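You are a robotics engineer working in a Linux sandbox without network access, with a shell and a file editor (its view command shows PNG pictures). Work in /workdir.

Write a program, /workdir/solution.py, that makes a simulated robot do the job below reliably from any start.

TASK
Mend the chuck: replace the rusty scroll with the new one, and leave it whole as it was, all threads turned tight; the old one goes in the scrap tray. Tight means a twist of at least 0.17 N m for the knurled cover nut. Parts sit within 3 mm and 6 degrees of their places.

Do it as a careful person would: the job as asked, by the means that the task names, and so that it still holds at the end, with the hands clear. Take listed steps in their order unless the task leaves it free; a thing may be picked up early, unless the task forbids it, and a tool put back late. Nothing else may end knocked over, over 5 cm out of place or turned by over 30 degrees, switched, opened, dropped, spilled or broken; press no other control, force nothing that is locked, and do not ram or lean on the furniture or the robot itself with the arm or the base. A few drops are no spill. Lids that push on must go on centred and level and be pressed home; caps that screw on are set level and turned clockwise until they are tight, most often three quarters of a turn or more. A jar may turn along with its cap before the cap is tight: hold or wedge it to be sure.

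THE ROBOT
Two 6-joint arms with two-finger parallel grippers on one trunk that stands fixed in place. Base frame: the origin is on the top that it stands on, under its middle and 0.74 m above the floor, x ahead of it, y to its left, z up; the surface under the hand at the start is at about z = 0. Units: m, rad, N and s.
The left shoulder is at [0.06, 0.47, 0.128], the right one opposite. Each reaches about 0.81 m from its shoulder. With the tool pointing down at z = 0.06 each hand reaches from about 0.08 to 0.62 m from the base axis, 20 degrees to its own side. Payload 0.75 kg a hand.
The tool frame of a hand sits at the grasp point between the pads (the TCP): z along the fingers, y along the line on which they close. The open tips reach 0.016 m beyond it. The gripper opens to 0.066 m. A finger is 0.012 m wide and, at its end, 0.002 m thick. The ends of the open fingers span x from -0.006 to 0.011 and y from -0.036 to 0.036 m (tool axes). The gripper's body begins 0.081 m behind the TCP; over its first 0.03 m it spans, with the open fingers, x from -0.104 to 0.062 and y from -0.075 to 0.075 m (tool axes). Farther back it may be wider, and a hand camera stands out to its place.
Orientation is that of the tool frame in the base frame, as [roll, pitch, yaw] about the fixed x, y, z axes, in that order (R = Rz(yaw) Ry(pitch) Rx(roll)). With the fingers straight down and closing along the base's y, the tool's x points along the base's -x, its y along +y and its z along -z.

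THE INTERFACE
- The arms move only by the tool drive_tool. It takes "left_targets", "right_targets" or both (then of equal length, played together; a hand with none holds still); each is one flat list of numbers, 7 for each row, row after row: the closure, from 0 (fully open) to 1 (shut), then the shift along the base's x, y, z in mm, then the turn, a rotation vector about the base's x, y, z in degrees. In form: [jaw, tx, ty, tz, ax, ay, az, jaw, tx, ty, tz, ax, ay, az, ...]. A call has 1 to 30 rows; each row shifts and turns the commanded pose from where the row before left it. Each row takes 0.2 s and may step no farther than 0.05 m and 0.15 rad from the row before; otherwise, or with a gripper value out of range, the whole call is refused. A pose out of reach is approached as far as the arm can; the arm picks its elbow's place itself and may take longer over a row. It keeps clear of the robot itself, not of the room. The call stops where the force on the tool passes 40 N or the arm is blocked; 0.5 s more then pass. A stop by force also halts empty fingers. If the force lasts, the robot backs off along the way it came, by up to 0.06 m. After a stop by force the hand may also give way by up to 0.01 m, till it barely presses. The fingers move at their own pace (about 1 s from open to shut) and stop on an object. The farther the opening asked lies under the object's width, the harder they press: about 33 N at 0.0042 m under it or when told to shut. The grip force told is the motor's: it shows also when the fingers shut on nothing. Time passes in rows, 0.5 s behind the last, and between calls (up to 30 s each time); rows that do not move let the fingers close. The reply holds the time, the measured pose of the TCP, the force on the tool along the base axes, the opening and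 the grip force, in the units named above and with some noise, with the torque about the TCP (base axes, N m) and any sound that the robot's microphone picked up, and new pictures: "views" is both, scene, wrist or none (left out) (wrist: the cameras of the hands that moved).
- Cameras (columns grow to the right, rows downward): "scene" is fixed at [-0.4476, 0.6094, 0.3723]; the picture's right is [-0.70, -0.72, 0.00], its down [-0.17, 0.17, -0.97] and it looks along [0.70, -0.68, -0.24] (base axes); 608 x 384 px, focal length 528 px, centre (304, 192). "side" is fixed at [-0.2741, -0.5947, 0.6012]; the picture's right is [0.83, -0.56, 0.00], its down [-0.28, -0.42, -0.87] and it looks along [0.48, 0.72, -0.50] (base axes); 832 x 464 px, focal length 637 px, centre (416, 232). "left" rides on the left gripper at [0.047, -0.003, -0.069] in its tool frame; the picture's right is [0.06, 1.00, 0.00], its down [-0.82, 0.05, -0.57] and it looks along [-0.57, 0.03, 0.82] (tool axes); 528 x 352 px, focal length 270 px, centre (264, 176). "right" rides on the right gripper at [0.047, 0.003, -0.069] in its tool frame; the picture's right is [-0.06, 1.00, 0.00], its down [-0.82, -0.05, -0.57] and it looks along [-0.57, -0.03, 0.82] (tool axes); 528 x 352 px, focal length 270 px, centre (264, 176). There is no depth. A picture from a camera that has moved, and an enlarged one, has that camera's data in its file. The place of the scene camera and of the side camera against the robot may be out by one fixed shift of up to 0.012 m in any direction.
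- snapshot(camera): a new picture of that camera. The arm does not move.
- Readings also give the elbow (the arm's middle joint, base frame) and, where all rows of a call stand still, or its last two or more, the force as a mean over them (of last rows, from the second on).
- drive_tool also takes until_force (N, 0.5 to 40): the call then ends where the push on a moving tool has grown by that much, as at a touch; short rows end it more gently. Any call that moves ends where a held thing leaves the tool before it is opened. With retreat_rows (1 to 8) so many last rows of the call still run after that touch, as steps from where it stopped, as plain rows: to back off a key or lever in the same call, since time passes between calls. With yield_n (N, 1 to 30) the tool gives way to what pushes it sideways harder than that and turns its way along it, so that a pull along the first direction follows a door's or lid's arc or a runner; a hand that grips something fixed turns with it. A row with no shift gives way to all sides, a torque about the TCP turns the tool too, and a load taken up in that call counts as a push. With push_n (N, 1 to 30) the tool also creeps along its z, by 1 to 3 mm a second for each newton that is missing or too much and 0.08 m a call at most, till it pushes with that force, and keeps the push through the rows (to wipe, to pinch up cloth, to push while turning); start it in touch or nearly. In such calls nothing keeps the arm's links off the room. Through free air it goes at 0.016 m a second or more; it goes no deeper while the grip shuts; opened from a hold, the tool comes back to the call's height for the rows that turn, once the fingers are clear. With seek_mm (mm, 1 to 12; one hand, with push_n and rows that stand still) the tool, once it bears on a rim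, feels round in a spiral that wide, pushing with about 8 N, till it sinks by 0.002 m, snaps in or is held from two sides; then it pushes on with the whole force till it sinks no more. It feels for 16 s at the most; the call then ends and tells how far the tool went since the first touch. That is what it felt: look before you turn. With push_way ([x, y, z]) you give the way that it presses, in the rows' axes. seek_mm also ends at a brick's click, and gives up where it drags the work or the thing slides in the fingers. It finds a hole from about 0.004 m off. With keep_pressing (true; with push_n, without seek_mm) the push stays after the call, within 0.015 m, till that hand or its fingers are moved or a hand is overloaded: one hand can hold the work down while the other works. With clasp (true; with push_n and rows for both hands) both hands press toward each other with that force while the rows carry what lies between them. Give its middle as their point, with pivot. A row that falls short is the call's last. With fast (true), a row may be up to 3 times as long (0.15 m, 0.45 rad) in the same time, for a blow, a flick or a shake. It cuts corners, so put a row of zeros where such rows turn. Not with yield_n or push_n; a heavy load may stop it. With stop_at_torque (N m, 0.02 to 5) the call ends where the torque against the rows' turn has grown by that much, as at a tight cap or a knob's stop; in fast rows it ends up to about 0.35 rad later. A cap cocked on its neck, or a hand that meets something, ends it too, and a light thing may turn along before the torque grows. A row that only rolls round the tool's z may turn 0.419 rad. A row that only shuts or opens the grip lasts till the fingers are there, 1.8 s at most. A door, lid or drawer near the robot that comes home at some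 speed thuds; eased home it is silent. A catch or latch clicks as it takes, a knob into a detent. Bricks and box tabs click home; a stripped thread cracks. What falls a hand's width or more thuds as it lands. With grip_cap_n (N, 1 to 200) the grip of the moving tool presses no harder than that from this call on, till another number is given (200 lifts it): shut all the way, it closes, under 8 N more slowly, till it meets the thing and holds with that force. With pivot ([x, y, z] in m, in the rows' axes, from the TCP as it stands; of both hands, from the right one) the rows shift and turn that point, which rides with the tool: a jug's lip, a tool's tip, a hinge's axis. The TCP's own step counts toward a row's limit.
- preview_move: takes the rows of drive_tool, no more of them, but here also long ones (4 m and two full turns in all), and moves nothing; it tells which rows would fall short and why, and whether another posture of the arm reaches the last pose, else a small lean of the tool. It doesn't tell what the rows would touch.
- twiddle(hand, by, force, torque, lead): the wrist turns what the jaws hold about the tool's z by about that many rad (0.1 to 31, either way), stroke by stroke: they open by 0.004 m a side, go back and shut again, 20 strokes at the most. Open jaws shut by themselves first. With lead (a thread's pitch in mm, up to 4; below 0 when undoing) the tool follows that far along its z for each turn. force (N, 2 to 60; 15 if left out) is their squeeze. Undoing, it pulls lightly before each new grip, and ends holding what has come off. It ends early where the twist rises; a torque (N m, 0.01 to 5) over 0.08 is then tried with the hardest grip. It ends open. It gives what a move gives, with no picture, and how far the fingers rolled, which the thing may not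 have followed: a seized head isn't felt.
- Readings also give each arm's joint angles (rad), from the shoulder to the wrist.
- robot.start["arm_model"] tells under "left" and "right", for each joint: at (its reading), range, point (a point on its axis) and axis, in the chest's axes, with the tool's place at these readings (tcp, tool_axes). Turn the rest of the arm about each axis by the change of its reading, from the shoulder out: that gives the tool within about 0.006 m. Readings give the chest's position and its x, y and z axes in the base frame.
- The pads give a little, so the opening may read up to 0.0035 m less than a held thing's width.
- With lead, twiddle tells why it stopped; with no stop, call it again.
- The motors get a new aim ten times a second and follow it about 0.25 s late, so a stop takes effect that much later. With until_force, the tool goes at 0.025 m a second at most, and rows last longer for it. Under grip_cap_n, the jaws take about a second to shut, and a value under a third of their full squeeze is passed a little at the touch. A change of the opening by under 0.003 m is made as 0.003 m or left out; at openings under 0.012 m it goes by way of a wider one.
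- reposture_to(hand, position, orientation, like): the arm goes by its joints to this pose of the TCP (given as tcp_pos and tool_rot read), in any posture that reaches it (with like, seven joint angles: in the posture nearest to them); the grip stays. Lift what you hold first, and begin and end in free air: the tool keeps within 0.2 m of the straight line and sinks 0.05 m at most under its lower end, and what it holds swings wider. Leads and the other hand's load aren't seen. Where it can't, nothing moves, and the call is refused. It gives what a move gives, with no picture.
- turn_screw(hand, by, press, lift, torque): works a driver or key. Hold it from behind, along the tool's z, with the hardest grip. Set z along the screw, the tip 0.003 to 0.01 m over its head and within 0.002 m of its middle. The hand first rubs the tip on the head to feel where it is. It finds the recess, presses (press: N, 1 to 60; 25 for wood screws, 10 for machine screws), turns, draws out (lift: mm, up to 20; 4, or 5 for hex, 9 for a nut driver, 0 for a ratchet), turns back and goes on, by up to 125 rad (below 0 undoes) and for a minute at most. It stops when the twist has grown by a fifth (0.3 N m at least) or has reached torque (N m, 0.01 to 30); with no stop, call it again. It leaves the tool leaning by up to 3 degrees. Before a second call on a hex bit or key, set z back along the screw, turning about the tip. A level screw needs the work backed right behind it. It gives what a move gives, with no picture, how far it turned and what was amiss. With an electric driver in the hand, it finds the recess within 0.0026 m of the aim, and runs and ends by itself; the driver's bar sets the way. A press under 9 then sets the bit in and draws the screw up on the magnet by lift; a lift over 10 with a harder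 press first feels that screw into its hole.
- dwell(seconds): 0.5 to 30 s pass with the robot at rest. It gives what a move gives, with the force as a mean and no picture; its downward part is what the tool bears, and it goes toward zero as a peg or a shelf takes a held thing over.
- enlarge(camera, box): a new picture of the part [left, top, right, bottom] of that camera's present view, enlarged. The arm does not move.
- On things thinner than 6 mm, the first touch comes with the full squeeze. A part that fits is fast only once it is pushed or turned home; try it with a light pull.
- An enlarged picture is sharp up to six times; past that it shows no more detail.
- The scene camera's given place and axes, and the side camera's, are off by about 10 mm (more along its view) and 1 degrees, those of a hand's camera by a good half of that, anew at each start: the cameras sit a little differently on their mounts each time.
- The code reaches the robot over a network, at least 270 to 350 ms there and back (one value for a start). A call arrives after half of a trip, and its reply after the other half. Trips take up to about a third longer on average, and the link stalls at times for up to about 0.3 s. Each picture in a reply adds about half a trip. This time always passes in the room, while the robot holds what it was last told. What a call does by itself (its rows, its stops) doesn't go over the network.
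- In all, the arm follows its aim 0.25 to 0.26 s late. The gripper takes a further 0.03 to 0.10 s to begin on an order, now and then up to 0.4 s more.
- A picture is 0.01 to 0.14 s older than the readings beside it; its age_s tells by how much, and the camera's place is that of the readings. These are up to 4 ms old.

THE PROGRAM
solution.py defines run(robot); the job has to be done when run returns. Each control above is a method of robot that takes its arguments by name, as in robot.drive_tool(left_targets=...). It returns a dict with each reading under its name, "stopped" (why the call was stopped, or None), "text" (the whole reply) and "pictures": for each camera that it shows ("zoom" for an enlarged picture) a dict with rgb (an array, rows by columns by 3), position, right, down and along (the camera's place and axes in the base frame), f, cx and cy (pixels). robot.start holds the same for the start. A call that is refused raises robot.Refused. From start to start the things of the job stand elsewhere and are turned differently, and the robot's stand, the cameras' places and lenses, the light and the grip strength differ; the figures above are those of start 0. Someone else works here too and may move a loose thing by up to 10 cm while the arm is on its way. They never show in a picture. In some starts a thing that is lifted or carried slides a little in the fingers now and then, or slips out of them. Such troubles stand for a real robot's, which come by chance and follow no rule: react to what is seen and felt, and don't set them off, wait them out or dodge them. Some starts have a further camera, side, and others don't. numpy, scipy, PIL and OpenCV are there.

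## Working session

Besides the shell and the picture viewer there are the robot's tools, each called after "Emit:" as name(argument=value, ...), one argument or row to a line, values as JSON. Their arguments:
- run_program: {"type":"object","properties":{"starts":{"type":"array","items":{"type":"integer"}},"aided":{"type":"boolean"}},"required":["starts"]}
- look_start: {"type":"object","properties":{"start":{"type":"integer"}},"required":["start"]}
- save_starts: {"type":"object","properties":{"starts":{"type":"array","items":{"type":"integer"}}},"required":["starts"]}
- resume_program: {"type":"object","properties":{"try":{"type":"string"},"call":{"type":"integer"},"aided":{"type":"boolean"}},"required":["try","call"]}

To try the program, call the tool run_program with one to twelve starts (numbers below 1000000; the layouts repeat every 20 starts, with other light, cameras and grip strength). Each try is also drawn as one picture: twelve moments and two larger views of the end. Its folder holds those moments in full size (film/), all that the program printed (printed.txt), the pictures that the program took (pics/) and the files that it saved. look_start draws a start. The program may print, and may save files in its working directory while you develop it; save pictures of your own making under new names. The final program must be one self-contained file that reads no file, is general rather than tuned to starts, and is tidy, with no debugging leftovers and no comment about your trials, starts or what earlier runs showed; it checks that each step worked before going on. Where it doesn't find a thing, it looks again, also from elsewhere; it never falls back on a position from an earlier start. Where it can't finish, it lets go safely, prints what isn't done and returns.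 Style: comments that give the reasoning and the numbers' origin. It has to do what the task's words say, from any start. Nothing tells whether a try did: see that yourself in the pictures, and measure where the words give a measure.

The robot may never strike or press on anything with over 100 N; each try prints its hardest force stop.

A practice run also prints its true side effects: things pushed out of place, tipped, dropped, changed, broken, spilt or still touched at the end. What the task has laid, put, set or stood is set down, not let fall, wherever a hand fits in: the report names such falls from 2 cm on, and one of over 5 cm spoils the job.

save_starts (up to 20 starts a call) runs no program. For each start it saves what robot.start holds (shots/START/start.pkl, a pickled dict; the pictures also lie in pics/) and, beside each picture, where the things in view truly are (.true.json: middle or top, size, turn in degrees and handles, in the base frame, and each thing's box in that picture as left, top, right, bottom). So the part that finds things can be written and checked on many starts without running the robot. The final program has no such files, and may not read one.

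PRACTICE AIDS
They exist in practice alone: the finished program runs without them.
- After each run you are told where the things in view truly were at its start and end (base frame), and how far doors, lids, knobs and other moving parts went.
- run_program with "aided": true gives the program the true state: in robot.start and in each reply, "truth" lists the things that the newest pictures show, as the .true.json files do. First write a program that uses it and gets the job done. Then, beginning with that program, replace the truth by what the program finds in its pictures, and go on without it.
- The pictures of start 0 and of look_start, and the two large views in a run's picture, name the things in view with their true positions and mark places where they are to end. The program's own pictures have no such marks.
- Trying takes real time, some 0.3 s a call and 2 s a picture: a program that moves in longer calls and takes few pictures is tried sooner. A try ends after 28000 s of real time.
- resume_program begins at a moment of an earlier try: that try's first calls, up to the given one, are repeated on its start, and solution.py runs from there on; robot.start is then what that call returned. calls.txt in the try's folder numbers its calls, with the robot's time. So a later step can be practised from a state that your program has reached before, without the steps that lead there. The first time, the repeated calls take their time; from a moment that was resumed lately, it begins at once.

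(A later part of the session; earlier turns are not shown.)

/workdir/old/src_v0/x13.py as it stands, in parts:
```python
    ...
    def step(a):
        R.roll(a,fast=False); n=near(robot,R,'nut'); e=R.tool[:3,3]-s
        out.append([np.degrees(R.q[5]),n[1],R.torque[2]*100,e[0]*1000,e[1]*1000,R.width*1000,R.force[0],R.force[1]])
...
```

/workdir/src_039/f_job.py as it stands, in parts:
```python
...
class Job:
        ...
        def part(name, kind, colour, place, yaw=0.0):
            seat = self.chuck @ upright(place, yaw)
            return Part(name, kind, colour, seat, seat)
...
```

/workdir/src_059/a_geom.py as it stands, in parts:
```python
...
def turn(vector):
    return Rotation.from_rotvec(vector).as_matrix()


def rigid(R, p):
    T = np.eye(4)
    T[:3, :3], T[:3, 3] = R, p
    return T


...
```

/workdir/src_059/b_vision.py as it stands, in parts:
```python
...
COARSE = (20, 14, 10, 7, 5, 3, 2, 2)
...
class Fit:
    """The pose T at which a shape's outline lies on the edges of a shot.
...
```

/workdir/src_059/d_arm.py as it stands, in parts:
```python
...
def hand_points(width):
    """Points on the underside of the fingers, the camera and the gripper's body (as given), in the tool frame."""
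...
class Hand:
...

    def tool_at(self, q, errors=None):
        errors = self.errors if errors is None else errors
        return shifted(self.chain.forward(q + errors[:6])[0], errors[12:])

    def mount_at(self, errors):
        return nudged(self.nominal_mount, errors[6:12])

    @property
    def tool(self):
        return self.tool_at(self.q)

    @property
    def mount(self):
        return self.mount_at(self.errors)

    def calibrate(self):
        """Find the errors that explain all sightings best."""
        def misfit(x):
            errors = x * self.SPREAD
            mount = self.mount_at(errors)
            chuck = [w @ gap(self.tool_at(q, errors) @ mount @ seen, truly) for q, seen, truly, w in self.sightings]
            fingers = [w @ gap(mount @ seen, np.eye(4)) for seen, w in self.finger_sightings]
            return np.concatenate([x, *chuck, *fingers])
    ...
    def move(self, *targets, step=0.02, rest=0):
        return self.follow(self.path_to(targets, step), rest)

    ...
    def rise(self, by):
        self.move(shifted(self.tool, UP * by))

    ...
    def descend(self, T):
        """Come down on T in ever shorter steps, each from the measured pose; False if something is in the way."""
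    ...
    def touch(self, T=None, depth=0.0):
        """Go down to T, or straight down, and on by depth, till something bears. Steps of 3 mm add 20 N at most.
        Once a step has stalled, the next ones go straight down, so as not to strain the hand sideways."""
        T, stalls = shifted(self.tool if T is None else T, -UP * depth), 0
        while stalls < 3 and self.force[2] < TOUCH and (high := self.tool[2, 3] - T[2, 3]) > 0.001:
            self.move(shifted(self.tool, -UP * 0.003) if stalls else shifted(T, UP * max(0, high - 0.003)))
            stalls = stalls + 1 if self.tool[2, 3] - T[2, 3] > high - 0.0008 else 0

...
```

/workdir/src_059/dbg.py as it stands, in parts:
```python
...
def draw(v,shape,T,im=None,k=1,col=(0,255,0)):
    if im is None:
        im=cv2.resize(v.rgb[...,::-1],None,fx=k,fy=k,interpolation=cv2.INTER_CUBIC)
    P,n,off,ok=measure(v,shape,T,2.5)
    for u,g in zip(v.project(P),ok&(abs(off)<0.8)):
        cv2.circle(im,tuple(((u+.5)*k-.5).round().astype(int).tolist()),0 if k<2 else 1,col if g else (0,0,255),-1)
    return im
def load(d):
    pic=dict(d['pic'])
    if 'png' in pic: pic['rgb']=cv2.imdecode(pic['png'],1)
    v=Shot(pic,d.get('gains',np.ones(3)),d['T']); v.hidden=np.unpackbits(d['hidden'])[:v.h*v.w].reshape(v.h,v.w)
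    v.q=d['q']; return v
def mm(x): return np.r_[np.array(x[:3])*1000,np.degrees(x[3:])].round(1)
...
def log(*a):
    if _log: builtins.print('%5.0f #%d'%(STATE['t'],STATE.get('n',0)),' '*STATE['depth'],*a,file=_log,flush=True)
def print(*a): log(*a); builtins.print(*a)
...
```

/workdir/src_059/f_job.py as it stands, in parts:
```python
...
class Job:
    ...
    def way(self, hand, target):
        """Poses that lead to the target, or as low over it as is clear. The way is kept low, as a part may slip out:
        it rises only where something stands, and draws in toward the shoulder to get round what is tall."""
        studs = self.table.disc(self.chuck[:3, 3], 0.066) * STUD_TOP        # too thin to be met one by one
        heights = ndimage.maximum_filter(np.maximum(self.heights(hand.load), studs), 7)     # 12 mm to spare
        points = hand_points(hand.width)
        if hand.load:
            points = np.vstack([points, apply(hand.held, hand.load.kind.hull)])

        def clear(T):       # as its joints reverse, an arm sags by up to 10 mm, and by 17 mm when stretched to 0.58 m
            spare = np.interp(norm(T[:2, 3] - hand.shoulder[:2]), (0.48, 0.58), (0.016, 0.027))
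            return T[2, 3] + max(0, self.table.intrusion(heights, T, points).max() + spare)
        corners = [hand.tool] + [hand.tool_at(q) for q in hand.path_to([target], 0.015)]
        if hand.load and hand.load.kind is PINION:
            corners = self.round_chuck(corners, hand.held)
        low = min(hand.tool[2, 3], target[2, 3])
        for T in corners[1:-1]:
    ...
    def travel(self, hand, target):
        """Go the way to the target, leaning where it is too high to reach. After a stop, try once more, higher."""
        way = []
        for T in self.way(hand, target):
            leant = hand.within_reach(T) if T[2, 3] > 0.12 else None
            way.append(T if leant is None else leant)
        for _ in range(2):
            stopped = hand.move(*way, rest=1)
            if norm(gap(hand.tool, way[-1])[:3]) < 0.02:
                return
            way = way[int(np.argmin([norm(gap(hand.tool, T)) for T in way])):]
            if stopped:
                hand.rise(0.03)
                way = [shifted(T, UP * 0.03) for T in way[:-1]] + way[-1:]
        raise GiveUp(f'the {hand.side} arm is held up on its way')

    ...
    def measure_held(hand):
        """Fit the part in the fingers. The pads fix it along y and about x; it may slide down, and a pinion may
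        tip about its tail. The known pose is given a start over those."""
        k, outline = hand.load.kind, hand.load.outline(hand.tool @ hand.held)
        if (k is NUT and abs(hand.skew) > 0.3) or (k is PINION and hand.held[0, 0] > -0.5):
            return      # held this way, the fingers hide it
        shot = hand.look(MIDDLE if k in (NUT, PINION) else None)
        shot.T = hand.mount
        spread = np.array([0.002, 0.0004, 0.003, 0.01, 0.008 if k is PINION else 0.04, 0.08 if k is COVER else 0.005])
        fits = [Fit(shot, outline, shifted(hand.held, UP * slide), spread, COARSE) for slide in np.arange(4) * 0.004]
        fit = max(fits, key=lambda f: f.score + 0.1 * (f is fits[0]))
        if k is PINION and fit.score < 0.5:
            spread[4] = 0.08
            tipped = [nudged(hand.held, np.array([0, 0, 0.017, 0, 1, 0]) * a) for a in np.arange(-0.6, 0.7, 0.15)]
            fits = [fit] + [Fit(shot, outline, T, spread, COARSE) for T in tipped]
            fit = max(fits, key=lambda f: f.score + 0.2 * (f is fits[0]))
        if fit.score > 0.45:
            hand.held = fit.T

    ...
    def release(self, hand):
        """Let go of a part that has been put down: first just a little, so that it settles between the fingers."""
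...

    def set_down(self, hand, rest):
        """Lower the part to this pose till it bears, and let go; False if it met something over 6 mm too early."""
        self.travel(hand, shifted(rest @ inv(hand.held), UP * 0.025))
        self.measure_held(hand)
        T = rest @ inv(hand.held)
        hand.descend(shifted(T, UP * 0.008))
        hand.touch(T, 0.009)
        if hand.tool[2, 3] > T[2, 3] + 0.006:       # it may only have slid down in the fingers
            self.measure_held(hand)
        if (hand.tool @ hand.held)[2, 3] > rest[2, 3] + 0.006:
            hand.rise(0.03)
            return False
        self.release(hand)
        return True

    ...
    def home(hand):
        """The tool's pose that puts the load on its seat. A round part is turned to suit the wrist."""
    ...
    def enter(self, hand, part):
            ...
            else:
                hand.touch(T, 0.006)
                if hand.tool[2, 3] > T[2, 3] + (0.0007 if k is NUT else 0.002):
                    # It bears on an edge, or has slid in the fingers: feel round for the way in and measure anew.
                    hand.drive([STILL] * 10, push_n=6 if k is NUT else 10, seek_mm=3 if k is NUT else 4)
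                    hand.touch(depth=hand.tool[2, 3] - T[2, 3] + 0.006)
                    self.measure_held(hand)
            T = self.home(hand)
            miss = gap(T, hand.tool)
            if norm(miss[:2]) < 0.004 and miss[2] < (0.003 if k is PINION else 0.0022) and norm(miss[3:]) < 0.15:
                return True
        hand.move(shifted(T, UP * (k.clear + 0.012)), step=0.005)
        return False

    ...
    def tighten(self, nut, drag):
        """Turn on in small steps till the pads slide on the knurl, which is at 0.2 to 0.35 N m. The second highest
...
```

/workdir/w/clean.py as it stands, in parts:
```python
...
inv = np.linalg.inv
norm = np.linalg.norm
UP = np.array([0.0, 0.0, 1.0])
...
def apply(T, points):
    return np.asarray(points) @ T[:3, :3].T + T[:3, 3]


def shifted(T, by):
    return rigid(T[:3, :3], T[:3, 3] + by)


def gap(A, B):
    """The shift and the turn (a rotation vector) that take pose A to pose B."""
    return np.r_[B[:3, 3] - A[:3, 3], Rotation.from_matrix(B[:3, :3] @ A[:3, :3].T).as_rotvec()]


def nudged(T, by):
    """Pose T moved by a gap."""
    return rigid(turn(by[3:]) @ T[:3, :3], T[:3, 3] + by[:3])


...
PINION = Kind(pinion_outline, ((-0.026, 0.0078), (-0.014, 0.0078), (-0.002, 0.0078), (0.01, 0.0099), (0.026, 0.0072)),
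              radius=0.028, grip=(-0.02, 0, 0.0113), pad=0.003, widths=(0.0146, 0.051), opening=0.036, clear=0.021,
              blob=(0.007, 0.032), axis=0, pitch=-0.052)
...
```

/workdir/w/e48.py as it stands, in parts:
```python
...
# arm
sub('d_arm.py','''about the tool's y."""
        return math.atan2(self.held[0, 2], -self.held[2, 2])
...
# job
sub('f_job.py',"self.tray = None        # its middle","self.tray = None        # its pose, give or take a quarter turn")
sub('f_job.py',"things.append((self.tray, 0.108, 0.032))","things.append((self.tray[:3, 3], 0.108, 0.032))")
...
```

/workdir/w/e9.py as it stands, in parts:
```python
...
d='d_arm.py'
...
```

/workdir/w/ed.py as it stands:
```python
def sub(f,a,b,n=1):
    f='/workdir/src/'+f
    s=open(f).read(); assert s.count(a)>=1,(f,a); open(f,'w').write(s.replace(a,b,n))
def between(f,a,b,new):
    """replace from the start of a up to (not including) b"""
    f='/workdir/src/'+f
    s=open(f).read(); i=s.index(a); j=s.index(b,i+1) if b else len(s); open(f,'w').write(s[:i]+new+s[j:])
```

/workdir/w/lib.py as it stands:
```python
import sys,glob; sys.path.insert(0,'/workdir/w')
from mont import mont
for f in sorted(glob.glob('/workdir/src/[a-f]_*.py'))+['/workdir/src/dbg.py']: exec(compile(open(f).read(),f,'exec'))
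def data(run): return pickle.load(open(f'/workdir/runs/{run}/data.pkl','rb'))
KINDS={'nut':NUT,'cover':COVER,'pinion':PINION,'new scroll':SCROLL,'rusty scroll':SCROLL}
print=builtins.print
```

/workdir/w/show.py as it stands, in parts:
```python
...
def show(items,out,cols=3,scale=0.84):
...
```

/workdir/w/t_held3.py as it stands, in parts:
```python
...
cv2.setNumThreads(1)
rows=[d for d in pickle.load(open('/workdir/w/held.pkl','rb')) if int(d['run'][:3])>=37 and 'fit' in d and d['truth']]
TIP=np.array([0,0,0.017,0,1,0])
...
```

```bash
cd /workdir && python3 - <<'EOF'
import glob,re,collections,numpy as np
Z=collections.defaultdict(list); S=collections.defaultdict(list); fails=[]; TD=collections.defaultdict(list); n=0
for f in sorted(glob.glob('runs/0[3-6]*/log.txt')):
    if int(f[5:8])<37: continue
    L=open(f).read().splitlines(); step=''; last=None; inj=False; n+=1
    for l in L:
        if '==' in l: step=l.split('==')[1]; inj=False; last=None
        if 'INJECT' in l: inj=True
        kind=next((k for k in ('nut','pinion','cover','new scroll','rusty') if k in step),None)
        m=re.search(r'touch e\[([^\]]*)\]',l)
        if m: last=np.array(m.group(1).split(),float)
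        if inj: continue
        if 'enter ok' in l and last is not None: Z[kind].append(last)
        if 'release' in l and last is not None and ('take off' in step or 'rusty' in step): TD[kind].append(last)
        m=re.search(r'seated .* (ok|FAIL) pic\d+ s([\d.]+)/\d+ d\[([^\]]*)\]',l)
        if m: S[kind].append(np.r_[np.array(m.group(3).split(),float),float(m.group(2))])
        if re.search(r'(enter|seated .*|set_down|screw_on|pick|run_down|regrip|tighten.*) FAIL',l): fails.append((f[5:-8],step[:30],l[:100]))
print(n,'logs')
p=[0,1,50,99,100]
for k,v in Z.items(): v=np.array(v); print('enter',k,len(v),'xy',np.percentile(np.hypot(v[:,0],v[:,1]),p).round(1),'z',np.percentile(v[:,2],p).round(1))
for k,v in TD.items(): v=np.array(v); print('set_down',k,len(v),'z',np.percentile(v[:,2],p).round(1))
for k,v in S.items(): v=np.array(v); print('seated',k,len(v),'x',np.percentile(v[:,0],p).round(1),'xy',np.percentile(np.hypot(v[:,0],v[:,1]),p).round(1),'z',np.percentile(v[:,2],p).round(1),'s',np.percentile(v[:,3],p).round(2))
for x in fails: print(*x)
EOF
```

```text
134 logs
enter new scroll 79 xy [0.1 0.1 0.6 2.3 2.4] z [-1.7 -1.7 -0.8 32.6 32.8]
enter pinion 229 xy [0.  0.  0.6 2.1 2.6] z [-4.5 -3.8 -0.3  1.   1. ]
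enter cover 80 xy [0.1 0.1 0.6 1.8 2.1] z [-0.6 -0.6 -0.  12.9 13.1]
enter nut 211 xy [0.  0.1 0.7 2.  2.7] z [-1.4 -1.1  0.4  4.   7.2]
set_down nut 243 z [-2.6 -2.3  0.2  2.5  3.5]
set_down cover 86 z [-1.9 -1.7  0.5  2.6  2.9]
set_down pinion 256 z [-3.7 -3.3 -0.3  2.7  3.3]
set_down rusty 62 z [-1.8 -1.4  0.4  2.2  2.3]
seated new scroll 79 x [-0.5 -0.5  0.2  1.1  1.2] xy [0.1 0.2 0.9 2.  2.1] z [-2.5 -2.4 -1.6 -0.7 -0.7] s [0.64 0.65 0.75 0.85 0.88]
seated pinion 229 x [-2.1 -1.8 -0.4  1.6  1.9] xy [0.1 0.1 0.8 2.2 2.6] z [-2.1 -2.1 -1.   0.   0.4] s [0.28 0.46 0.66 0.79 0.83]
seated cover 79 x [-0.7 -0.6  0.1  0.7  0.8] xy [0.1 0.1 0.5 1.4 2.3] z [-1.1 -0.9 -0.4  0.1  0.1] s [0.73 0.74 0.81 0.86 0.86]
seated nut 205 x [-1.5 -1.3 -0.4  0.5  0.6] xy [0.  0.1 0.7 1.9 2.4] z [-1.8 -1.   0.7  1.8  1.8] s [0.7  0.71 0.83 0.93 0.94]
040_start203  10 fit the new scroll cp call  1110 #651  enter FAIL
040_start212  10 fit the new scroll cp call  1038 #601  pick FAIL w0.0000 g23
042_start310  13 fit the second pinion cp c  1257 #777  enter FAIL
042_start310  13 fit the second pinion cp c  1286 #804  enter FAIL
042_start310  13 fit the second pinion cp c  1312 #827  enter FAIL
042_start312  10 put the rusty scroll in th  1073 #611   set_down FAIL
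042_start312  16 screw on and tighten the f  1590 #963  pick FAIL w0.0412 g0
043_start402  17 screw on and tighten the t  2240 #1336   tighten drag 0.09 Tz [0.07, 0.1, 0.13, 0.12, 0.14, 0.11, 0.11, 0.14, 0.12] FAIL
043_start402  17 screw on and tighten the t  2242 #1338  screw_on FAIL
044_start400  9 put the rusty scroll in the  1079 #648  pick FAIL w0.0000 g23
044_start400  9 put the rusty scroll in the  1105 #665  pick FAIL w0.0000 g26
044_start400  9 put the rusty scroll in the  1123 #678  pick FAIL w0.0000 g22
044_start400  9 put the rusty scroll in the  1144 #693  pick FAIL w0.0000 g26
044_start400  9 put the rusty scroll in the  1161 #705  pick FAIL w0.0000 g25
044_start400  9 put the rusty scroll in the  1178 #717  pick FAIL w0.0000 g26
044_start400  9 put the rusty scroll in the  1194 #729  pick FAIL w0.0000 g26
044_start400  9 put the rusty scroll in the  1211 #741  pick FAIL w0.0000 g26
044_start400  9 put the rusty scroll in the  1228 #753  pick FAIL w0.0000 g20
044_start400  9 put the rusty scroll in the  1247 #767  pick FAIL w0.0000 g26
044_start400  9 put the rusty scroll in the  1267 #782  pick FAIL w0.0000 g24
044_start400  9 put the rusty scroll in the  1286 #796  pick FAIL w0.0000 g25
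044_start400  9 put the rusty scroll in the  1303 #808  pick FAIL w0.0000 g26
044_start410  11 fit the first pinion cp ca  1220 #717  seated first pinion FAIL pic58 s0.28/90 d[ 1.9  1.8 -0. ] true [279   7   9] y110 t93
046_start505  12 fit the second pinion cp c  1173 #716  enter FAIL
046_start508  10 fit the new scroll cp call  1036 #619  enter FAIL
055_start828  10 fit the new scroll cp call  1080 #617  enter FAIL
055_start830  17 screw on and tighten the t  2549 #1392  pick FAIL w0.0418 g0
055_start830  17 screw on and tighten the t  2573 #1408  pick FAIL w0.0418 g0
055_start830  17 screw on and tighten the t  2607 #1428  pick FAIL w0.0418 g0
055_start830  17 screw on and tighten the t  2641 #1447  pick FAIL w0.0416 g0
055_start830  17 screw on and tighten the t  2683 #1467  pick FAIL w0.0416 g0
055_start830  17 screw on and tighten the t  2715 #1485  pick FAIL w0.0416 g0
055_start830  17 screw on and tighten the t  2750 #1504  pick FAIL w0.0418 g1
055_start830  17 screw on and tighten the t  2859 #1543  pick FAIL w0.0416 g0
055_start830  17 screw on and tighten the t  2893 #1562  pick FAIL w0.0414 g0
055_start830  17 screw on and tighten the t  3129 #1635  pick FAIL w0.0418 g0
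055_start830  17 screw on and tighten the t  3184 #1661  pick FAIL w0.0418 g0
055_start830  17 screw on and tighten the t  3247 #1689  pick FAIL w0.0418 g0
055_start830  17 screw on and tighten the t  3341 #1726  pick FAIL w0.0416 g0
055_start830  17 screw on and tighten the t  3408 #1755  pick FAIL w0.0418 g0
056_start823  8 take off the third pinion c  1228 #722  pick FAIL w0.0348 g0
056_start823  8 take off the third pinion c  1256 #736  pick FAIL w0.0336 g0
056_start823  8 take off the third pinion c  1282 #749  pick FAIL w0.0640 g0
056_start823  8 take off the third pinion c  1317 #763  pick FAIL w0.0650 g0
056_start823  8 take off the third pinion c  1344 #775  pick FAIL w0.0350 g0
056_start823  8 take off the third pinion c  1370 #789  pick FAIL w0.0336 g0
056_start823  8 take off the third pinion c  1396 #801  pick FAIL w0.0648 g0
056_start823  8 take off the third pinion c  1431 #815  pick FAIL w0.0644 g0
056_start823  8 take off the third pinion c  1458 #827  pick FAIL w0.0352 g0
056_start823  8 take off the third pinion c  1486 #841  pick FAIL w0.0332 g0
056_start823  8 take off the third pinion c  1512 #853  pick FAIL w0.0648 g0
056_start823  8 take off the third pinion c  1537 #865  pick FAIL w0.0648 g0
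056_start823  8 take off the third pinion c  1572 #876  pick FAIL w0.0338 g0
056_start823  8 take off the third pinion c  1587 #883  pick FAIL w0.0656 g0
```

```bash
cd /workdir && awk '/== 13 /{f=1} /== 14 /{f=0} f' runs/042_start310/log.txt | cut -c1-150 | head -32; echo; awk '/== 12 /{f=1} /== 13 /{f=0} f' runs/046_start505/log.txt | cut -c1-150; for r in 046_start508 055_start828; do echo; awk '/== 10 /{f=1} /== 11 /{f=0} f' runs/$r/log.txt | cut -c1-150; done
```

```text
 1186 #730  == 13 fit the second pinion cp call 730
 1198 #734   inspect second pinion ok pic50 s0.97/90 [186.2 -288.6 7.4 y-86 t3.1] true [ 174 -290    9] y-165 t93 d[ 2.3 -1.3 -1.8]
 1217 #751    measure_held pic51 s0.75/56 rel [-11.7  -0.3   9.6] -0.6 [186.4 -286.8 31.8 y-86 t2.8] true [ 175 -289   32] y-166 t93
 1231 #754   measure_held pic52 s0.68/57 rel [-11.8  -0.1   9.6] -0.6 [157.9 52.0 115.3 y-61 t1.3] true [140  50 116] y-147 t91
 1255 #776   touch e[ 0.2 -0.2  4.7] F[ 1.3  4.9 10.9]
 1257 #777  enter FAIL
 1258 #779   measure_held pic53 s0.70/57 rel [-11.8  -0.2   9.5] -0.6 [160.5 52.6 130.0 y-61 t0.2] true [143  50 130] y-152 t90
 1284 #803   touch e[0.2 0.2 4.8] F[ 1.3  5.7 12.2]
 1286 #804  enter FAIL
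 1288 #806   measure_held pic54 s0.73/56 rel [-11.8  -0.1   9.5] -0.7 [159.3 51.3 126.2 y-61 t0.2] true [142  49 126] y-150 t90
 1310 #826   touch e[-0.1 -0.3  4.9] F[ 1.5  6.  11.3]
 1312 #827  enter FAIL
 1312 #827  free_spot [216.0 -160.0 9.2 y6 t3.0]
 1322 #830   measure_held pic55 s0.84/56 rel [-11.8  -0.1   9.6] -0.8 [215.2 -157.5 36.7 y6 t2.5] true [ 201 -160   37] y-74 t93
 1331 #838   touch e[ 0.7  0.4 -0. ] F[ 0.1 -2.7 12.9]
 1338 #843   release strain [ 2.  7.  0.  0. -1. -8.] relax [0.  0.1 0. ] open [-0.6  0.3 -0.2]
 1341 #846   inspect second pinion ok pic56 s0.98/90 [217.5 -159.7 6.7 y6 t3.0] true [ 202 -162    9] y-73 t93 d[ 0.8 -0.2 -2.5]
 1354 #858    measure_held pic57 s0.96/51 rel [-16.9   0.1   9.7] 0.1 [217.1 -160.8 30.9 y5 t2.9] true [ 203 -163   31] y-75 t93
 1365 #861   measure_held pic58 s0.60/52 rel [-16.9   0.2   9.6] -0.0 [158.1 51.7 116.5 y-60 t1.0] true [140  49 117] y-148 t90
 1386 #880   touch e[-0.1 -0.2 -1. ] F[0.4 3.6 1.1]
 1390 #884   touch e F[1.6 3.4 9.9]
 1390 #884  enter ok
 1398 #889  release strain [  4.   0.  -6.   2. -20.  -1.] relax [ 0.  -2.   0.2] open [ 1.1  0.1 -0.3]
 1398 #890  seated second pinion ok pic59 s0.69/90 d[ 1.6  0.1 -0.9] true [143  47  77] y-150 t90

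 1117 #681  == 12 fit the second pinion cp call 681
 1131 #685   inspect second pinion ok pic51 s0.95/92 [360.0 -441.5 7.3 y-53 t2.8] true [ 363 -435    9] y24 t93 d[-1.6 -1.8 -1.9]
 1144 #697    measure_held pic52 s0.88/43 rel [-13.9  -0.    8.6] -0.3 [356.7 -439.8 30.7 y-53 t2.5] true [ 361 -435   31] y29 t93
 1155 #700   measure_held pic53 s0.78/40 rel [-12.7   0.1   8. ] -0.3 [141.2 -53.7 124.4 y-60 t1.0] true [141 -54 123] y28 t90
 1171 #714   touch e[0.1 0.4 5.4] F[ 0.   1.1 10.9]
 1171 #715   measure_held pic54 s0.70/43 rel [-13.1   0.    7.1] -0.2 [145.6 -56.1 87.3 y-61 t0.1] true [145 -56  86] y25 t91
 1173 #716  enter FAIL
 1176 #718   measure_held pic55 s0.78/41 rel [-13.5   0.    7.3] -0.2 [144.6 -56.2 125.3 y-61 t0.4] true [143 -55 124] y24 t91
 1196 #737   touch e[-0.7  0.8  0.1] F[-0.5  1.9  2.4]
 1200 #740   touch e F[-0.6 -1.7 11.4]
 1200 #741   measure_held pic56 s0.77/43 rel [-13.6  -0.    7.4] -0.1 [144.4 -53.5 78.3 y-61 t0.4] true [143 -53  77] y24 t92
 1200 #741  enter ok
 1207 #746  release strain [  5.   4.  -2.  -1. -11.   2.] relax [-0.1  0.   0.1] open [ 0.  -0.3 -1.6]
 1207 #747  seated second pinion ok pic57 s0.73/91 d[ 1.4  0.7 -0.9] true [143 -53  77] y30 t90

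  977 #581  == 10 fit the new scroll cp call 581
  985 #584   inspect new scroll ok pic42 s0.80/168 [271.9 -320.1 -0.2 y0 t0.4] true [ 258 -315   16] y-37 t0 d[ 0.  -0.1  0.2]
  999 #596    measure_held pic43 s0.69/131 rel [ 2.2 -0.1 29.9] 0.6 [271.7 -319.4 21.9 y0 t0.6] true [ 258 -315   38] y-36 t1
 1006 #598   measure_held pic44 s0.68/133 rel [ 2.3  0.1 29.9] 0.1 [194.6 -56.0 115.1 y17 t1.1] true [173 -54 130] y-19 t1
 1022 #613   touch e[ 1.7  0.2 32.3] F[ 1.5 -0.9 11.8]
 1033 #617   touch e F[ 0.2 -1.5 13.2]
 1033 #618   measure_held pic45 s0.72/131 rel [ 4.  -0.1 29.5] -4.8 [191.2 -52.6 74.5 y17 t4.8] true [170 -49  90] y-20 t5
 1036 #619  enter FAIL
 1038 #621   measure_held pic46 s0.70/132 rel [ 3.8  0.2 29.5] -4.7 [191.4 -55.0 115.9 y17 t0.2] true [170 -53 131] y-21 t1
 1066 #647   touch e[-0.2  0.6 -0.3] F[-0.3  0.6 12.1]
 1066 #647  enter ok
 1073 #652  release strain [-1. 11. 10. -1. -8.  4.] relax [ 0.  -0.1  0. ] open [1.2 0.9 0.2]
 1073 #653  seated new scroll ok pic47 s0.64/162 d[ 0.1  0.9 -1.3] true [170 -50  71] y-21 t0

 1015 #579  == 10 fit the new scroll cp call 579
 1024 #582   inspect new scroll ok pic40 s0.83/169 [272.0 -323.0 -0.9 y0 t0.3] true [ 258 -315   16] y-37 t0 d[ 0.  -0.4 -0.1]
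 1038 #594    measure_held pic41 s0.71/120 rel [ 2.   0.  28.9] 0.1 [272.4 -323.8 22.0 y0 t0.2] true [ 259 -316   38] y-37 t1
 1046 #596   measure_held pic42 s0.72/117 rel [ 2.6  0.2 28.6] -1.2 [193.2 -56.3 114.7 y58 t1.9] true [170 -51 130] y21 t0
 1062 #609   touch e[ 1.3  0.2 32.5] F[ 0.9  0.6 11.3]
 1076 #615   touch e F[-0.9 -4.8 11.6]
 1076 #616   measure_held pic43 s0.76/113 rel [ 3.3 -0.  28.8] -4.4 [194.0 -54.3 67.9 y57 t3.3] true [170 -50  83] y21 t3
 1080 #617  enter FAIL
 1082 #619   measure_held pic44 s0.75/114 rel [ 3.2 -0.1 28.8] -4.3 [192.1 -54.7 118.1 y58 t0.3] true [168 -51 134] y21 t0
 1105 #639   touch e[ 0.   0.6 -0.9] F[ 0.9 -1.1 12.9]
 1105 #639  enter ok
 1113 #644  release strain [-3. 13.  9. -6. -9.  3.] relax [ 0.  -0.1 -0.1] open [0.5 1.2 0.1]
 1113 #645  seated new scroll ok pic45 s0.72/167 d[-0.1  1.1 -1.3] true [170 -50  71] y21 t0
```

```bash
cd /workdir && python3 - <<'EOF'
exec(open('w/ed.py').read())
sub('f_job.py',"""        points = hand_points(hand.width)
        if hand.load:
            points = np.vstack([points, apply(hand.held, hand.load.kind.hull)])
""","""        points = hand.points
""")
sub('d_arm.py',"""    @property
    def skew(self):""",'''    @property
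    def points(self):
        """Points on the underside of the hand and all round its load, in the tool frame."""
        points = hand_points(self.width)
        return np.vstack([points, apply(self.held, self.load.kind.hull)]) if self.load else points

    @property
    def skew(self):''')
between('f_job.py',"    def set_down(self, hand, rest):","            hand.rise(0.03)\n            return False\n        self.release(hand)",
'''    def set_down(self, hand, rest):
        """Lower the part to this pose till it or the fingertips bear, and let go. False if they met something
        on the way; what the arm and the fit may err by together is allowed for with 6 mm."""
        def too_high():
            return apply(hand.tool, hand.points)[:, 2].min() > apply(rest, hand.load.kind.hull)[:, 2].min() + 0.006
        self.travel(hand, shifted(rest @ inv(hand.held), UP * 0.025))
        self.measure_held(hand)
        T = rest @ inv(hand.held)
        hand.descend(shifted(T, UP * 0.008))
        hand.touch(T, 0.009)
        if too_high():      # the part may only have slid down in the fingers
            self.measure_held(hand)
        if too_high():
''')
sub('f_job.py',"""            miss = gap(T, hand.tool)
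            if norm(miss[:2]) < 0.004 and miss[2] < (0.003 if k is PINION else 0.0022) and norm(miss[3:]) < 0.15:
""","""            # Little of a pinion shows between the fingers, so its fit may be 4 mm out. Caught on the rim it stays
            # twice as high, and from less it sinks into its slot by itself.
            miss, (aside, high) = gap(T, hand.tool), (0.006, 0.006) if k is PINION else (0.004, 0.0022)
            if norm(miss[:2]) < aside and miss[2] < high and norm(miss[3:]) < 0.15:
""")
EOF
cat > w/x_907b.py <<'EOF'
X={'n':0,'tip':False}
_enter=Job.enter
def enter(self,hand,part):
    if not X['tip']:
        X['tip']=True; hand.held=nudged(hand.held,np.array([0.0015,0,-0.0016,0,0.11,0])); log('INJECT tip',np.degrees(math.asin(hand.held[0,2])))
    r=_enter(self,hand,part); X['n']+=1
    if r and X['n']<=3:
        log('INJECT refuse an accepted entry'); hand.move(shifted(self.home(hand),UP*(part.kind.clear+0.012)),step=0.005); return False
    return r
Job.enter=enter
EOF
./mk.sh w/x_907.py w/x_907b.py; cat src/[a-f]_*.py > w/clean.py; python3 w/lint.py w/clean.py
```

```text
unused globals {'run'}
unused members {'__init__'}
unknown attrs {('table', 'mean')}
unused locals toppled_scroll_outline {'eye'}
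unused locals nut_outline {'eye'}
unused locals grasps {'self'}
long [] 1801
```

Emit:
resume_program(
  try="059_start907",
  call=669,
  aided=true,
)

```text
start 907: the program ran to its end; ended at 1288 s after 142 calls; force stops 0; side effects: none; picture: runs/062_start907/film.png
truly, at the start (base frame, m): new scroll middle [0.143, -0.202, 0.016], turned 15.0 degrees; green back cover middle [0.17, 0.0, 0.1], turned -90.0 degrees; bevel pinion middle [0.226, 0.0, 0.077], turned 89.0 degrees; bevel pinion middle [0.142, 0.049, 0.077], turned -150.0 degrees; bevel pinion middle [0.142, -0.049, 0.077], turned 151.0 degrees; knurled cover nut middle [0.198, -0.048, 0.1], turned -90.0 degrees; knurled cover nut middle [0.198, 0.048, 0.1], turned -90.0 degrees; knurled cover nut middle [0.114, 0.0, 0.1], turned -90.0 degrees; scrap top [0.2, 0.28, 0.004], turned -90.0 degrees; leaflet middle [0.42, -0.051, 0.133], turned -93.0 degrees; scrap tray middle [0.2, 0.28, 0.016], turned -90.0 degrees
truly, at the end (base frame, m): new scroll middle [0.17, 0.0, 0.071], turned 80.0 degrees; green back cover middle [0.239, -0.303, 0.012], turned -136.0 degrees; bevel pinion middle [0.227, 0.0, 0.077], turned 90.0 degrees; bevel pinion middle [0.343, -0.364, 0.009], turned -112.0 degrees; bevel pinion middle [0.277, -0.42, 0.009], turned 64.0 degrees; knurled cover nut middle [0.27, -0.128, 0.008], turned 61.0 degrees; knurled cover nut middle [0.044, -0.141, 0.008], turned -51.0 degrees; rusty scroll middle [0.2, 0.283, 0.02], turned -69.0 degrees; scrap top [0.2, 0.28, 0.004], turned -90.0 degrees; scrap tray middle [0.2, 0.28, 0.016], turned -90.0 degrees; lid middle [0.55, -0.56, 0.153], turned -90.0 degrees; box of nitrile gloves middle [0.53,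 0.48, 0.033], turned -85.0 degrees; penetrating oil can middle [0.55, -0.56, 0.081], turned -90.0 degrees; leaflet middle [0.42, -0.051, 0.133], turned -93.0 degrees
DONE 156s real, 6 cpu
```

```bash
cd /workdir && cut -c1-170 runs/062_start907/log.txt
```

```text
    0 #1  measure_held pic0 s0.57/47 rel [-16.4  -0.    9.4] -0.0 [34.4 -222.4 30.9 y-146 t3.4] true [  36 -221   32] y124 t93
    0 #1  == 11 fit the first pinion cp call 669
    0 #1   INJECT tip -6.311769813848343
 1115 #671   measure_held pic1 s0.69/45 rel [-15.2  -0.1   8.5] -6.3 [215.3 8.3 120.7 y-179 t1.4] true [227   0 119] y94 t96
 1136 #690      after touch tool [227.3 7.4 87.1 y2 t173.8] est [211.3 6.8 80.3 y-178 t0.1] true [222  -1  79] y95 t96
 1136 #690   touch e[-0.2  0.2 -0.7] F[0.3 2.7 2.2]
 1140 #695      after touch tool [232.1 8.0 85.4 y3 t173.6] est [216.0 7.5 78.7 y-178 t0.3] true [227   0  78] y97 t98
 1140 #695   touch e F[ 0.   3.1 14.9]
 1140 #696   measure_held pic4 s0.68/38 rel [-14.   -0.    5.4] -6.2 [217.6 7.4 81.6 y-178 t0.4] true [227   0  78] y97 t98
 1140 #696   INJECT refuse an accepted entry
 1144 #697  enter FAIL
 1146 #699   measure_held pic5 s0.60/43 rel [-15.   -0.    7.5] -6.3 [214.5 3.0 128.2 y-178 t1.0] true [225  -5 126] y97 t98
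 1159 #711      after touch tool [227.5 7.6 85.9 y2 t173.8] est [211.8 7.0 80.1 y-178 t0.1] true [222   0  78] y98 t98
 1159 #711   touch e[ 0.3  0.2 -0.9] F[2.9 4.9 4.5]
 1164 #716      after touch tool [230.9 8.1 85.3 y3 t173.5] est [215.2 7.4 79.6 y-178 t0.3] true [226   0  78] y98 t99
 1164 #716   touch e F[-1.1 -2.5  9. ]
 1164 #717   measure_held pic8 s0.58/38 rel [-14.2   0.    5.6] -6.3 [216.2 7.4 81.3 y-178 t0.3] true [226   0  78] y98 t99
 1164 #717   INJECT refuse an accepted entry
 1168 #718  enter FAIL
 1170 #720   measure_held pic9 s0.60/42 rel [-14.7  -0.1   6.8] -6.3 [215.2 6.5 129.4 y-178 t0.1] true [226  -2 127] y97 t98
 1190 #739      after touch tool [227.7 7.5 85.8 y3 t173.9] est [212.4 6.9 80.7 y-178 t0.2] true [222  -1  78] y98 t98
 1190 #739   touch e[ 0.9  0.2 -0.3] F[2.4 2.9 4.1]
 1194 #743      after touch tool [230.2 9.0 84.8 y3 t173.8] est [214.9 8.4 79.6 y-178 t0.4] true [225   1  78] y101 t101
 1194 #743   touch e F[ 2.1  4.9 10.8]
 1194 #744   measure_held pic12 s0.65/37 rel [-14.2   0.    5.1] -6.3 [215.5 8.3 81.2 y-178 t0.4] true [225   1  78] y101 t101
 1194 #744   INJECT refuse an accepted entry
 1197 #745  enter FAIL
 1197 #745  free_spot [152.0 -168.0 9.2 y-173 t3.0]
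 1202 #747   measure_held pic13 s0.57/37 rel [-14.3   0.    5.3] -6.3 [155.6 -166.8 38.4 y-173 t2.9] true [ 158 -172   36] y108 t104
 1211 #756      after touch tool [167.1 -165.6 18.4 y8 t171.0] est [152.3 -167.6 15.5 y-173 t2.8] true [ 154 -172   13] y109 t104
 1211 #756   touch e[0.3 0.3 6.3] F[ 0.2 -1.2 13.3]
 1219 #761   release strain [-2.  8.  1.  4. -5. -5.] relax [0.  0.4 0.1] open [ 0.2 -0.2  0. ]
 1222 #764   inspect first pinion ok pic15 s0.86/90 [149.2 -167.4 8.8 y-172 t3.0] true [ 154 -172    9] y99 t93 d[-3.1 -0.2 -0.4]
 1236 #776    measure_held pic16 s0.60/48 rel [-17.6  -0.3  13. ] -0.2 [147.7 -167.8 29.8 y-172 t3.1] true [ 153 -172   31] y99 t93
 1242 #778   measure_held pic17 s0.58/52 rel [-17.8  -0.4  13.4] -0.3 [213.4 5.4 128.2 y-178 t0.5] true [227  -2 130] y91 t90
 1260 #794      after touch tool [228.8 7.4 94.5 y2 t179.8] est [211.0 7.1 81.1 y-178 t0.2] true [224  -1  82] y90 t90
 1260 #794   touch e[-0.5  0.3  0.2] F[0.1 3.4 2.1]
 1266 #800      after touch tool [232.2 8.5 88.5 y2 t179.4] est [214.3 8.2 75.3 y-178 t0.3] true [227   0  77] y91 t90
 1266 #800   touch e F[-0.9  2.8 10. ]
 1266 #801   measure_held pic20 s0.52/52 rel [-20.3  -0.6  14.5] -0.4 [211.8 8.3 74.2 y-178 t0.3] true [227   0  77] y91 t90
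 1266 #801  enter ok
 1274 #806  release strain [-7.  1.  1. -5. -3. -3.] relax [-0.1  0.1  0. ] open [ 0.2 -0.4 -2. ]
 1274 #807  seated first pinion ok pic21 s0.70/91 d[-1.2 -1.2 -0. ] true [227   0  77] y90 t90
 1287 #810  DONE 156s real, 6 cpu
```

```bash
cd /workdir && cat > w/t_held4.py <<'EOF'
exec(open('/workdir/w/t_held3.py').read().split("def v1")[0])
def one(d):
    s=load(d); s.T=d['mount']; T=d['fit']; t=min(d['truth'],key=lambda t:norm(np.array(t['centre'])-T[:3,3])); held=d['held']
    if norm(np.array(t['centre'])-T[:3,3])>0.05: return None
    true=t['tilt']-90-np.degrees(math.asin((d['tool']@held)[2,0]))
    spread=np.array([0.002,0.0004,0.003,0.01,0.008,0.005]); o=pinion_outline
    f0=Fit(s,o,held,spread,COARSE)
    if f0.score>0.62 and abs(true)<6: return None
    fits=[f0]+[Fit(s,o,shifted(held,UP*sl),spread,COARSE) for sl in np.arange(1,4)*0.004]
    fit=max(fits,key=lambda f:f.score+0.1*(f is fits[0]))
    spread[4]=0.08
    b=max((Fit(s,o,nudged(held,TIP*a),spread,COARSE) for a in np.arange(-0.6,0.7,0.15)),key=lambda f:f.score)
    return d['run'],d['i'],round(true,1),round(fit.score,2),round(b.score,2),round(-np.degrees(gap(held,b.T)[4]),1)
if __name__=='__main__':
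    R=[r for r in Pool(2).map(one,rows) if r]
    print(len(rows),len(R),sum(r[3]<0.5 for r in R))
    for r in R:
        if abs(r[2])>=6 or (r[3]<0.55 and r[4]>r[3]+0.2): print(*r)
EOF
time OMP_NUM_THREADS=1 python3 w/t_held4.py
```

```text
1417 191 21
038_start62 76 -4.0 0.53 0.82 -7.5
038_start74 73 -6.4 0.55 0.56 -16.9
042_start307 48 -0.2 0.46 0.68 -6.0
042_start307 52 -5.3 0.48 0.69 -4.6
043_start400 38 -0.8 0.45 0.66 -19.4
043_start400 39 19.4 0.67 0.83 13.7
043_start408 70 0.4 0.35 0.61 -16.5
043_start408 71 16.6 0.62 0.76 6.6
044_start410 56 -0.5 0.54 0.75 -3.1
044_start411 77 -4.1 0.51 0.82 -4.0
055_start830 63 -3.1 0.52 0.73 -6.2
real	1m16.820s
user	2m13.271s
sys	0m5.717s
```

```bash
cd /workdir && sed -i 's/np.arange(-0.6,0.7,0.15)),key/-np.arange(0.2,0.7,0.15)),key/; s/if abs(r\[2\])>=6 or (r\[3\]<0.55 and r\[4\]>r\[3\]+0.2)/if abs(r[2])>=6 or (r[3]<0.6 and r[4]>r[3]+0.1)/' w/t_held4.py && sed -i "s/if int(d\['run'\]\[:3\])>=37 and/if int(d['run'][:3])>=29 and/" w/t_held3.py && OMP_NUM_THREADS=1 python3 w/t_held4.py 2>&1 | tail -30; awk '/== 11 /{f=1} /== 12 /{f=0} f' runs/044_start410/log.txt | cut -c1-150 | head -12; ls runs | grep -E '^04[5-9]' | tr '\n' ' '
```

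```text
1874 231 23
038_start67 38 0.5 0.58 0.69 4.5
038_start67 77 -0.6 0.23 0.4 29.6
038_start74 73 -6.4 0.55 0.34 11.0
043_start400 39 19.4 0.67 0.83 13.9
043_start408 71 16.6 0.62 0.44 11.8
055_start833 35 -0.1 0.57 0.74 5.1
060_start907 46 1.1 0.49 0.64 11.9
 1157 #669  == 11 fit the first pinion cp call 669
 1165 #672   inspect first pinion ok pic54 s0.98/92 [324.6 -172.4 7.0 y107 t3.1] true [ 320 -161    9] y-170 t93 d[ 4.6  2.3 -2.2]
 1178 #684    measure_held pic55 s0.82/50 rel [-15.8   0.2   9.8] -0.3 [322.9 -173.2 33.1 y107 t3.4] true [ 319 -162   33] y-172 t93
 1184 #686   measure_held pic56 s0.61/54 rel [-16.    0.   10.2] -0.3 [238.5 -7.6 127.6 y178 t0.5] true [228   0 129] y-90 t90
 1206 #705   touch e[ 0.8 -1.  -2.9] F[ 0.  -8.4  5.5]
 1209 #708   touch e F[-1.8 -6.8  9. ]
 1209 #708  enter ok
 1217 #713  release strain [  5.   0.  -4.   8. -20.  -4.] relax [-0.2 -0.2 -0.7] open [ 0.   0.  -0.3]
 1220 #717  seated first pinion FAIL pic58 s0.28/90 d[ 1.9  1.8 -0. ] true [279   7   9] y110 t93
 1223 #720   inspect first pinion FAIL pic59 s0.47/64 [237.2 -6.6 77.0 y179 t0.0] true [279   7   9] y110 t93 d
 1258 #731   inspect first pinion ok pic62 s0.80/55 [288.7 -3.1 6.3 y1 t2.9] true [279   7   9] y110 t93 d[-5.5 -2.2 -2.9]
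 1274 #744    measure_held pic62 s0.80/55 rel [21.5  0.   3.7] -28.6 [288.3 -2.7 27.6 y0 t2.8] true [279   7   9] y110 t93
045_start410 046_start500 046_start501 046_start502 046_start503 046_start504 046_start505 046_start506 046_start507 046_start508 046_start509 046_start510 046_start512 047_start511 047_start513 047_start514 047_start515 047_start516 047_start517 047_start518 047_start519 047_start520 047_start521 047_start522 047_start532 048_start540 048_start541 048_start544 048_start545 048_start546 048_start547 048_start552 048_start555 048_start556 048_start557 
```

```bash
cd /workdir && python3 - <<'EOF'
exec(open('w/ed.py').read())
sub('f_job.py',"""            tipped = [nudged(hand.held, np.array([0, 0, 0.017, 0, 1, 0]) * a) for a in np.arange(-0.6, 0.7, 0.15)]
""","""            tipped = [nudged(hand.held, np.array([0, 0, -0.017, 0, -1, 0]) * a) for a in np.arange(0.2, 0.7, 0.15)]
""")
sub('f_job.py',"""it may slide down, and a pinion may
        tip about its tail. The known pose is given a start over those.""","""it may slide down, and a pinion's
        head may be pushed up. The known pose is given a start over those.""")
EOF
cat > w/x_907c.py <<'EOF'
X={'n':0}
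_enter=Job.enter
def enter(self,hand,part):
    X['n']+=1; seat=part.seat
    if X['n'] in (1,):
        log('INJECT seat 6 mm outward'); part.seat=shifted(seat,-0.0065*seat[:3,0])
    try: return _enter(self,hand,part)
    finally: part.seat=seat
Job.enter=enter
EOF
./mk.sh w/x_907.py w/x_907c.py
```

```text
(no output)
```

Emit:
resume_program(
  try="059_start907",
  call=669,
  aided=true,
)

```text
start 907: the program ran to its end; ended at 1331 s after 144 calls; force stops 0; side effects: none; picture: runs/063_start907/film.png
truly, at the start (base frame, m): new scroll middle [0.143, -0.202, 0.016], turned 15.0 degrees; green back cover middle [0.17, 0.0, 0.1], turned -90.0 degrees; bevel pinion middle [0.226, 0.0, 0.077], turned 89.0 degrees; bevel pinion middle [0.142, 0.049, 0.077], turned -150.0 degrees; bevel pinion middle [0.142, -0.049, 0.077], turned 151.0 degrees; knurled cover nut middle [0.198, -0.048, 0.1], turned -90.0 degrees; knurled cover nut middle [0.198, 0.048, 0.1], turned -90.0 degrees; knurled cover nut middle [0.114, 0.0, 0.1], turned -90.0 degrees; scrap top [0.2, 0.28, 0.004], turned -90.0 degrees; leaflet middle [0.42, -0.051, 0.133], turned -93.0 degrees; scrap tray middle [0.2, 0.28, 0.016], turned -90.0 degrees
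truly, at the end (base frame, m): new scroll middle [0.17, 0.0, 0.071], turned 80.0 degrees; green back cover middle [0.239, -0.303, 0.012], turned -136.0 degrees; bevel pinion middle [0.226, 0.0, 0.077], turned -89.0 degrees; bevel pinion middle [0.343, -0.364, 0.009], turned -112.0 degrees; bevel pinion middle [0.277, -0.42, 0.009], turned 64.0 degrees; knurled cover nut middle [0.27, -0.128, 0.008], turned 61.0 degrees; knurled cover nut middle [0.044, -0.141, 0.008], turned -51.0 degrees; rusty scroll middle [0.2, 0.283, 0.02], turned -69.0 degrees; scrap top [0.2, 0.28, 0.004], turned -90.0 degrees; scrap tray middle [0.2, 0.28, 0.016], turned -90.0 degrees; lid middle [0.55, -0.56, 0.153], turned -90.0 degrees; box of nitrile gloves middle [0.53, 0.48, 0.033], turned -85.0 degrees; penetrating oil can middle [0.55, -0.56, 0.081], turned -90.0 degrees; leaflet middle [0.42, -0.051, 0.133], turned -93.0 degrees
DONE 167s real, 12 cpu
```

```bash
cd /workdir && cut -c1-170 runs/063_start907/log.txt
```

```text
    0 #1  measure_held pic0 s0.57/47 rel [-16.4  -0.    9.4] -0.0 [34.4 -222.4 30.9 y-146 t3.4] true [  36 -221   32] y124 t93
    0 #1  == 11 fit the first pinion cp call 669
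    0 #1   INJECT seat 6 mm outward
 1116 #672   measure_held pic1 s0.45/40 rel [-16.4  -0.    9.4] -0.0 [223.2 6.3 126.2 y-178 t0.8] true [236  -2 125] y89 t90
 1140 #694      after touch tool [233.4 8.0 87.7 y2 t179.8] est [217.0 7.3 78.4 y-178 t0.1] true [231   0  87] y114 t115
 1140 #694   touch e[-1.   0.4 -2.7] F[1.1 5.4 6.4]
 1147 #701      after touch tool [232.9 8.0 78.8 y3 t179.5] est [216.5 7.2 69.6 y-177 t0.5] true [233   0  84] y125 t132
 1147 #701   touch e F[-2.6  1.3  9.2]
 1147 #702   measure_held pic4 s0.36/25 rel [-16.4  -0.    9.4] -0.0 [216.5 7.2 69.6 y-177 t0.5] true [233   0  84] y125 t132
 1147 #702  enter ok
 1156 #707  release strain [-14.  16.  -3.  -7.   3.  -3.] relax [ 0.   0.1 -0.6] open [ 0.8 -1.  -0.6]
 1159 #711  seated first pinion FAIL pic6 s0.24/91 d[-1.5 -0.2 -0.2] true [290  -1   9] y104 t93
 1162 #714   inspect first pinion FAIL pic7 s0.52/58 [213.5 6.8 77.0 y-178 t0.0] true [290  -1   9] y104 t93 d
 1215 #734   inspect first pinion ok pic13 s0.82/92 [277.8 8.7 8.2 y7 t2.9] true [290  -1   9] y104 t93 d[ 1.2 -0.1 -1. ]
 1228 #745    measure_held pic13 s0.82/92 rel [22.2  0.   7.1] -14.4 [276.1 7.6 27.8 y7 t2.5] true [290  -1   9] y104 t93
 1228 #745  free_spot [152.0 -168.0 10.2 y8 t3.0]
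 1235 #746   measure_held pic13 s0.82/92 rel [22.2  0.   7.1] -14.4 [154.7 -165.7 42.9 y7 t2.3] true [290  -1   9] y104 t93
 1246 #758      after touch tool [132.4 -170.1 19.1 y8 t162.5] est [151.3 -167.5 5.7 y8 t3.1] true [ 157 -171    9] y102 t92
 1246 #758   touch e[-0.7  0.5 -4.5] F[ 0.  -1.3 14.2]
 1254 #763   release strain [-0. 11.  2. -4. -7.  0.] relax [0.  0.1 0.1] open [ 0.   1.  -0.2]
 1264 #767   inspect first pinion ok pic15 s0.97/90 [153.5 -167.7 7.3 y7 t3.1] true [ 156 -172    9] y106 t93 d[ 2.2 -0.4 -1.9]
 1277 #779    measure_held pic16 s0.63/41 rel [-17.   -0.2   9.2] 0.2 [152.9 -169.2 30.5 y8 t2.9] true [ 156 -173   31] y106 t93
 1289 #782   measure_held pic17 s0.64/39 rel [-16.6   0.1   8.2] 0.2 [215.8 8.0 127.9 y-178 t0.5] true [228   0 126] y-90 t90
 1306 #798      after touch tool [228.5 7.2 90.1 y2 t179.7] est [211.9 6.6 81.8 y-178 t0.2] true [223  -1  80] y-90 t90
 1306 #798   touch e[ 0.4 -0.2  0.8] F[0.8 0.9 2. ]
 1310 #802      after touch tool [231.5 7.8 86.3 y3 t179.8] est [214.9 6.9 78.1 y-177 t0.3] true [226   0  77] y-87 t91
 1310 #802   touch e F[ 1.4  5.1 10. ]
 1310 #803   measure_held pic20 s0.57/40 rel [-16.2  -0.1   8.1] 0.3 [215.3 7.1 78.3 y-177 t0.4] true [226   0  77] y-87 t91
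 1310 #803  enter ok
 1318 #808  release strain [-7.  5. -3.  0. -1. -5.] relax [ 0.1  0.1 -0.1] open [-0.2 -0.9 -3. ]
 1318 #809  seated first pinion ok pic21 s0.72/90 d[-0.8 -0.1 -0.2] true [226   0  77] y-89 t90
 1331 #812  DONE 167s real, 12 cpu
```

```bash
cd /workdir && cat > w/t_catch.py <<'EOF'
exec(open('/workdir/w/lib.py').read())
D,x=data('063_start907'); d=D[4]; s=load(d); s.T=d['mount']; held=d['held']
spread=np.array([0.002,0.0004,0.003,0.01,0.08,0.005]); ims=[]
for a in np.arange(0.2,1.0,0.15):
    for name,T in (('lin',nudged(held,np.array([0,0,-0.017,0,-1,0])*a)),('piv',(lambda p,R:rigid(R,p-R@p)@held)(np.array([0.003,0,held[2,3]]),turn([0,-a,0])))):
        f=Fit(s,pinion_outline,T,spread,COARSE); print('%.2f'%a,name,'%.2f/%d'%(f.score,f.points),np.degrees(math.asin(f.T[0,2])).round(1),(f.T[:3,3]*1000).round(1))
        if name=='piv' and 0.6<a<0.85: ims.append(draw(s,pinion_outline,f.T))
ims.append(cv2.resize(load(D[3]).rgb[...,::-1],(528,352)))
cv2.imwrite('/workdir/w/show.png',np.hstack(ims))
EOF
python3 w/t_catch.py
```

```text
0.20 lin 0.30/33 11.4 [-16.2   0.1   5.1]
0.20 piv 0.33/30 11.4 [-15.6  -0.1   3.9]
0.35 lin 0.34/29 18.7 [-15.5   0.2   4.3]
0.35 piv 0.40/25 19.6 [-14.1   0.2   1.7]
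0.50 lin 0.36/25 30.1 [-14.3   0.1   2.5]
0.50 piv 0.52/21 30.3 [-12.6  -0.1  -1. ]
0.65 lin 0.23/22 37.4 [-16.   -0.2  -3. ]
0.65 piv 0.80/15 39.0 [-11.1  -0.   -5.4]
0.80 lin 0.19/21 45.8 [-15.9   0.2  -5.4]
0.80 piv 0.81/16 44.0 [-10.8  -0.1  -5.9]
0.95 lin 0.28/18 54.2 [-15.2  -0.   -8.8]
0.95 piv 0.82/11 54.3 [-8.4  0.1 -9.5]
```

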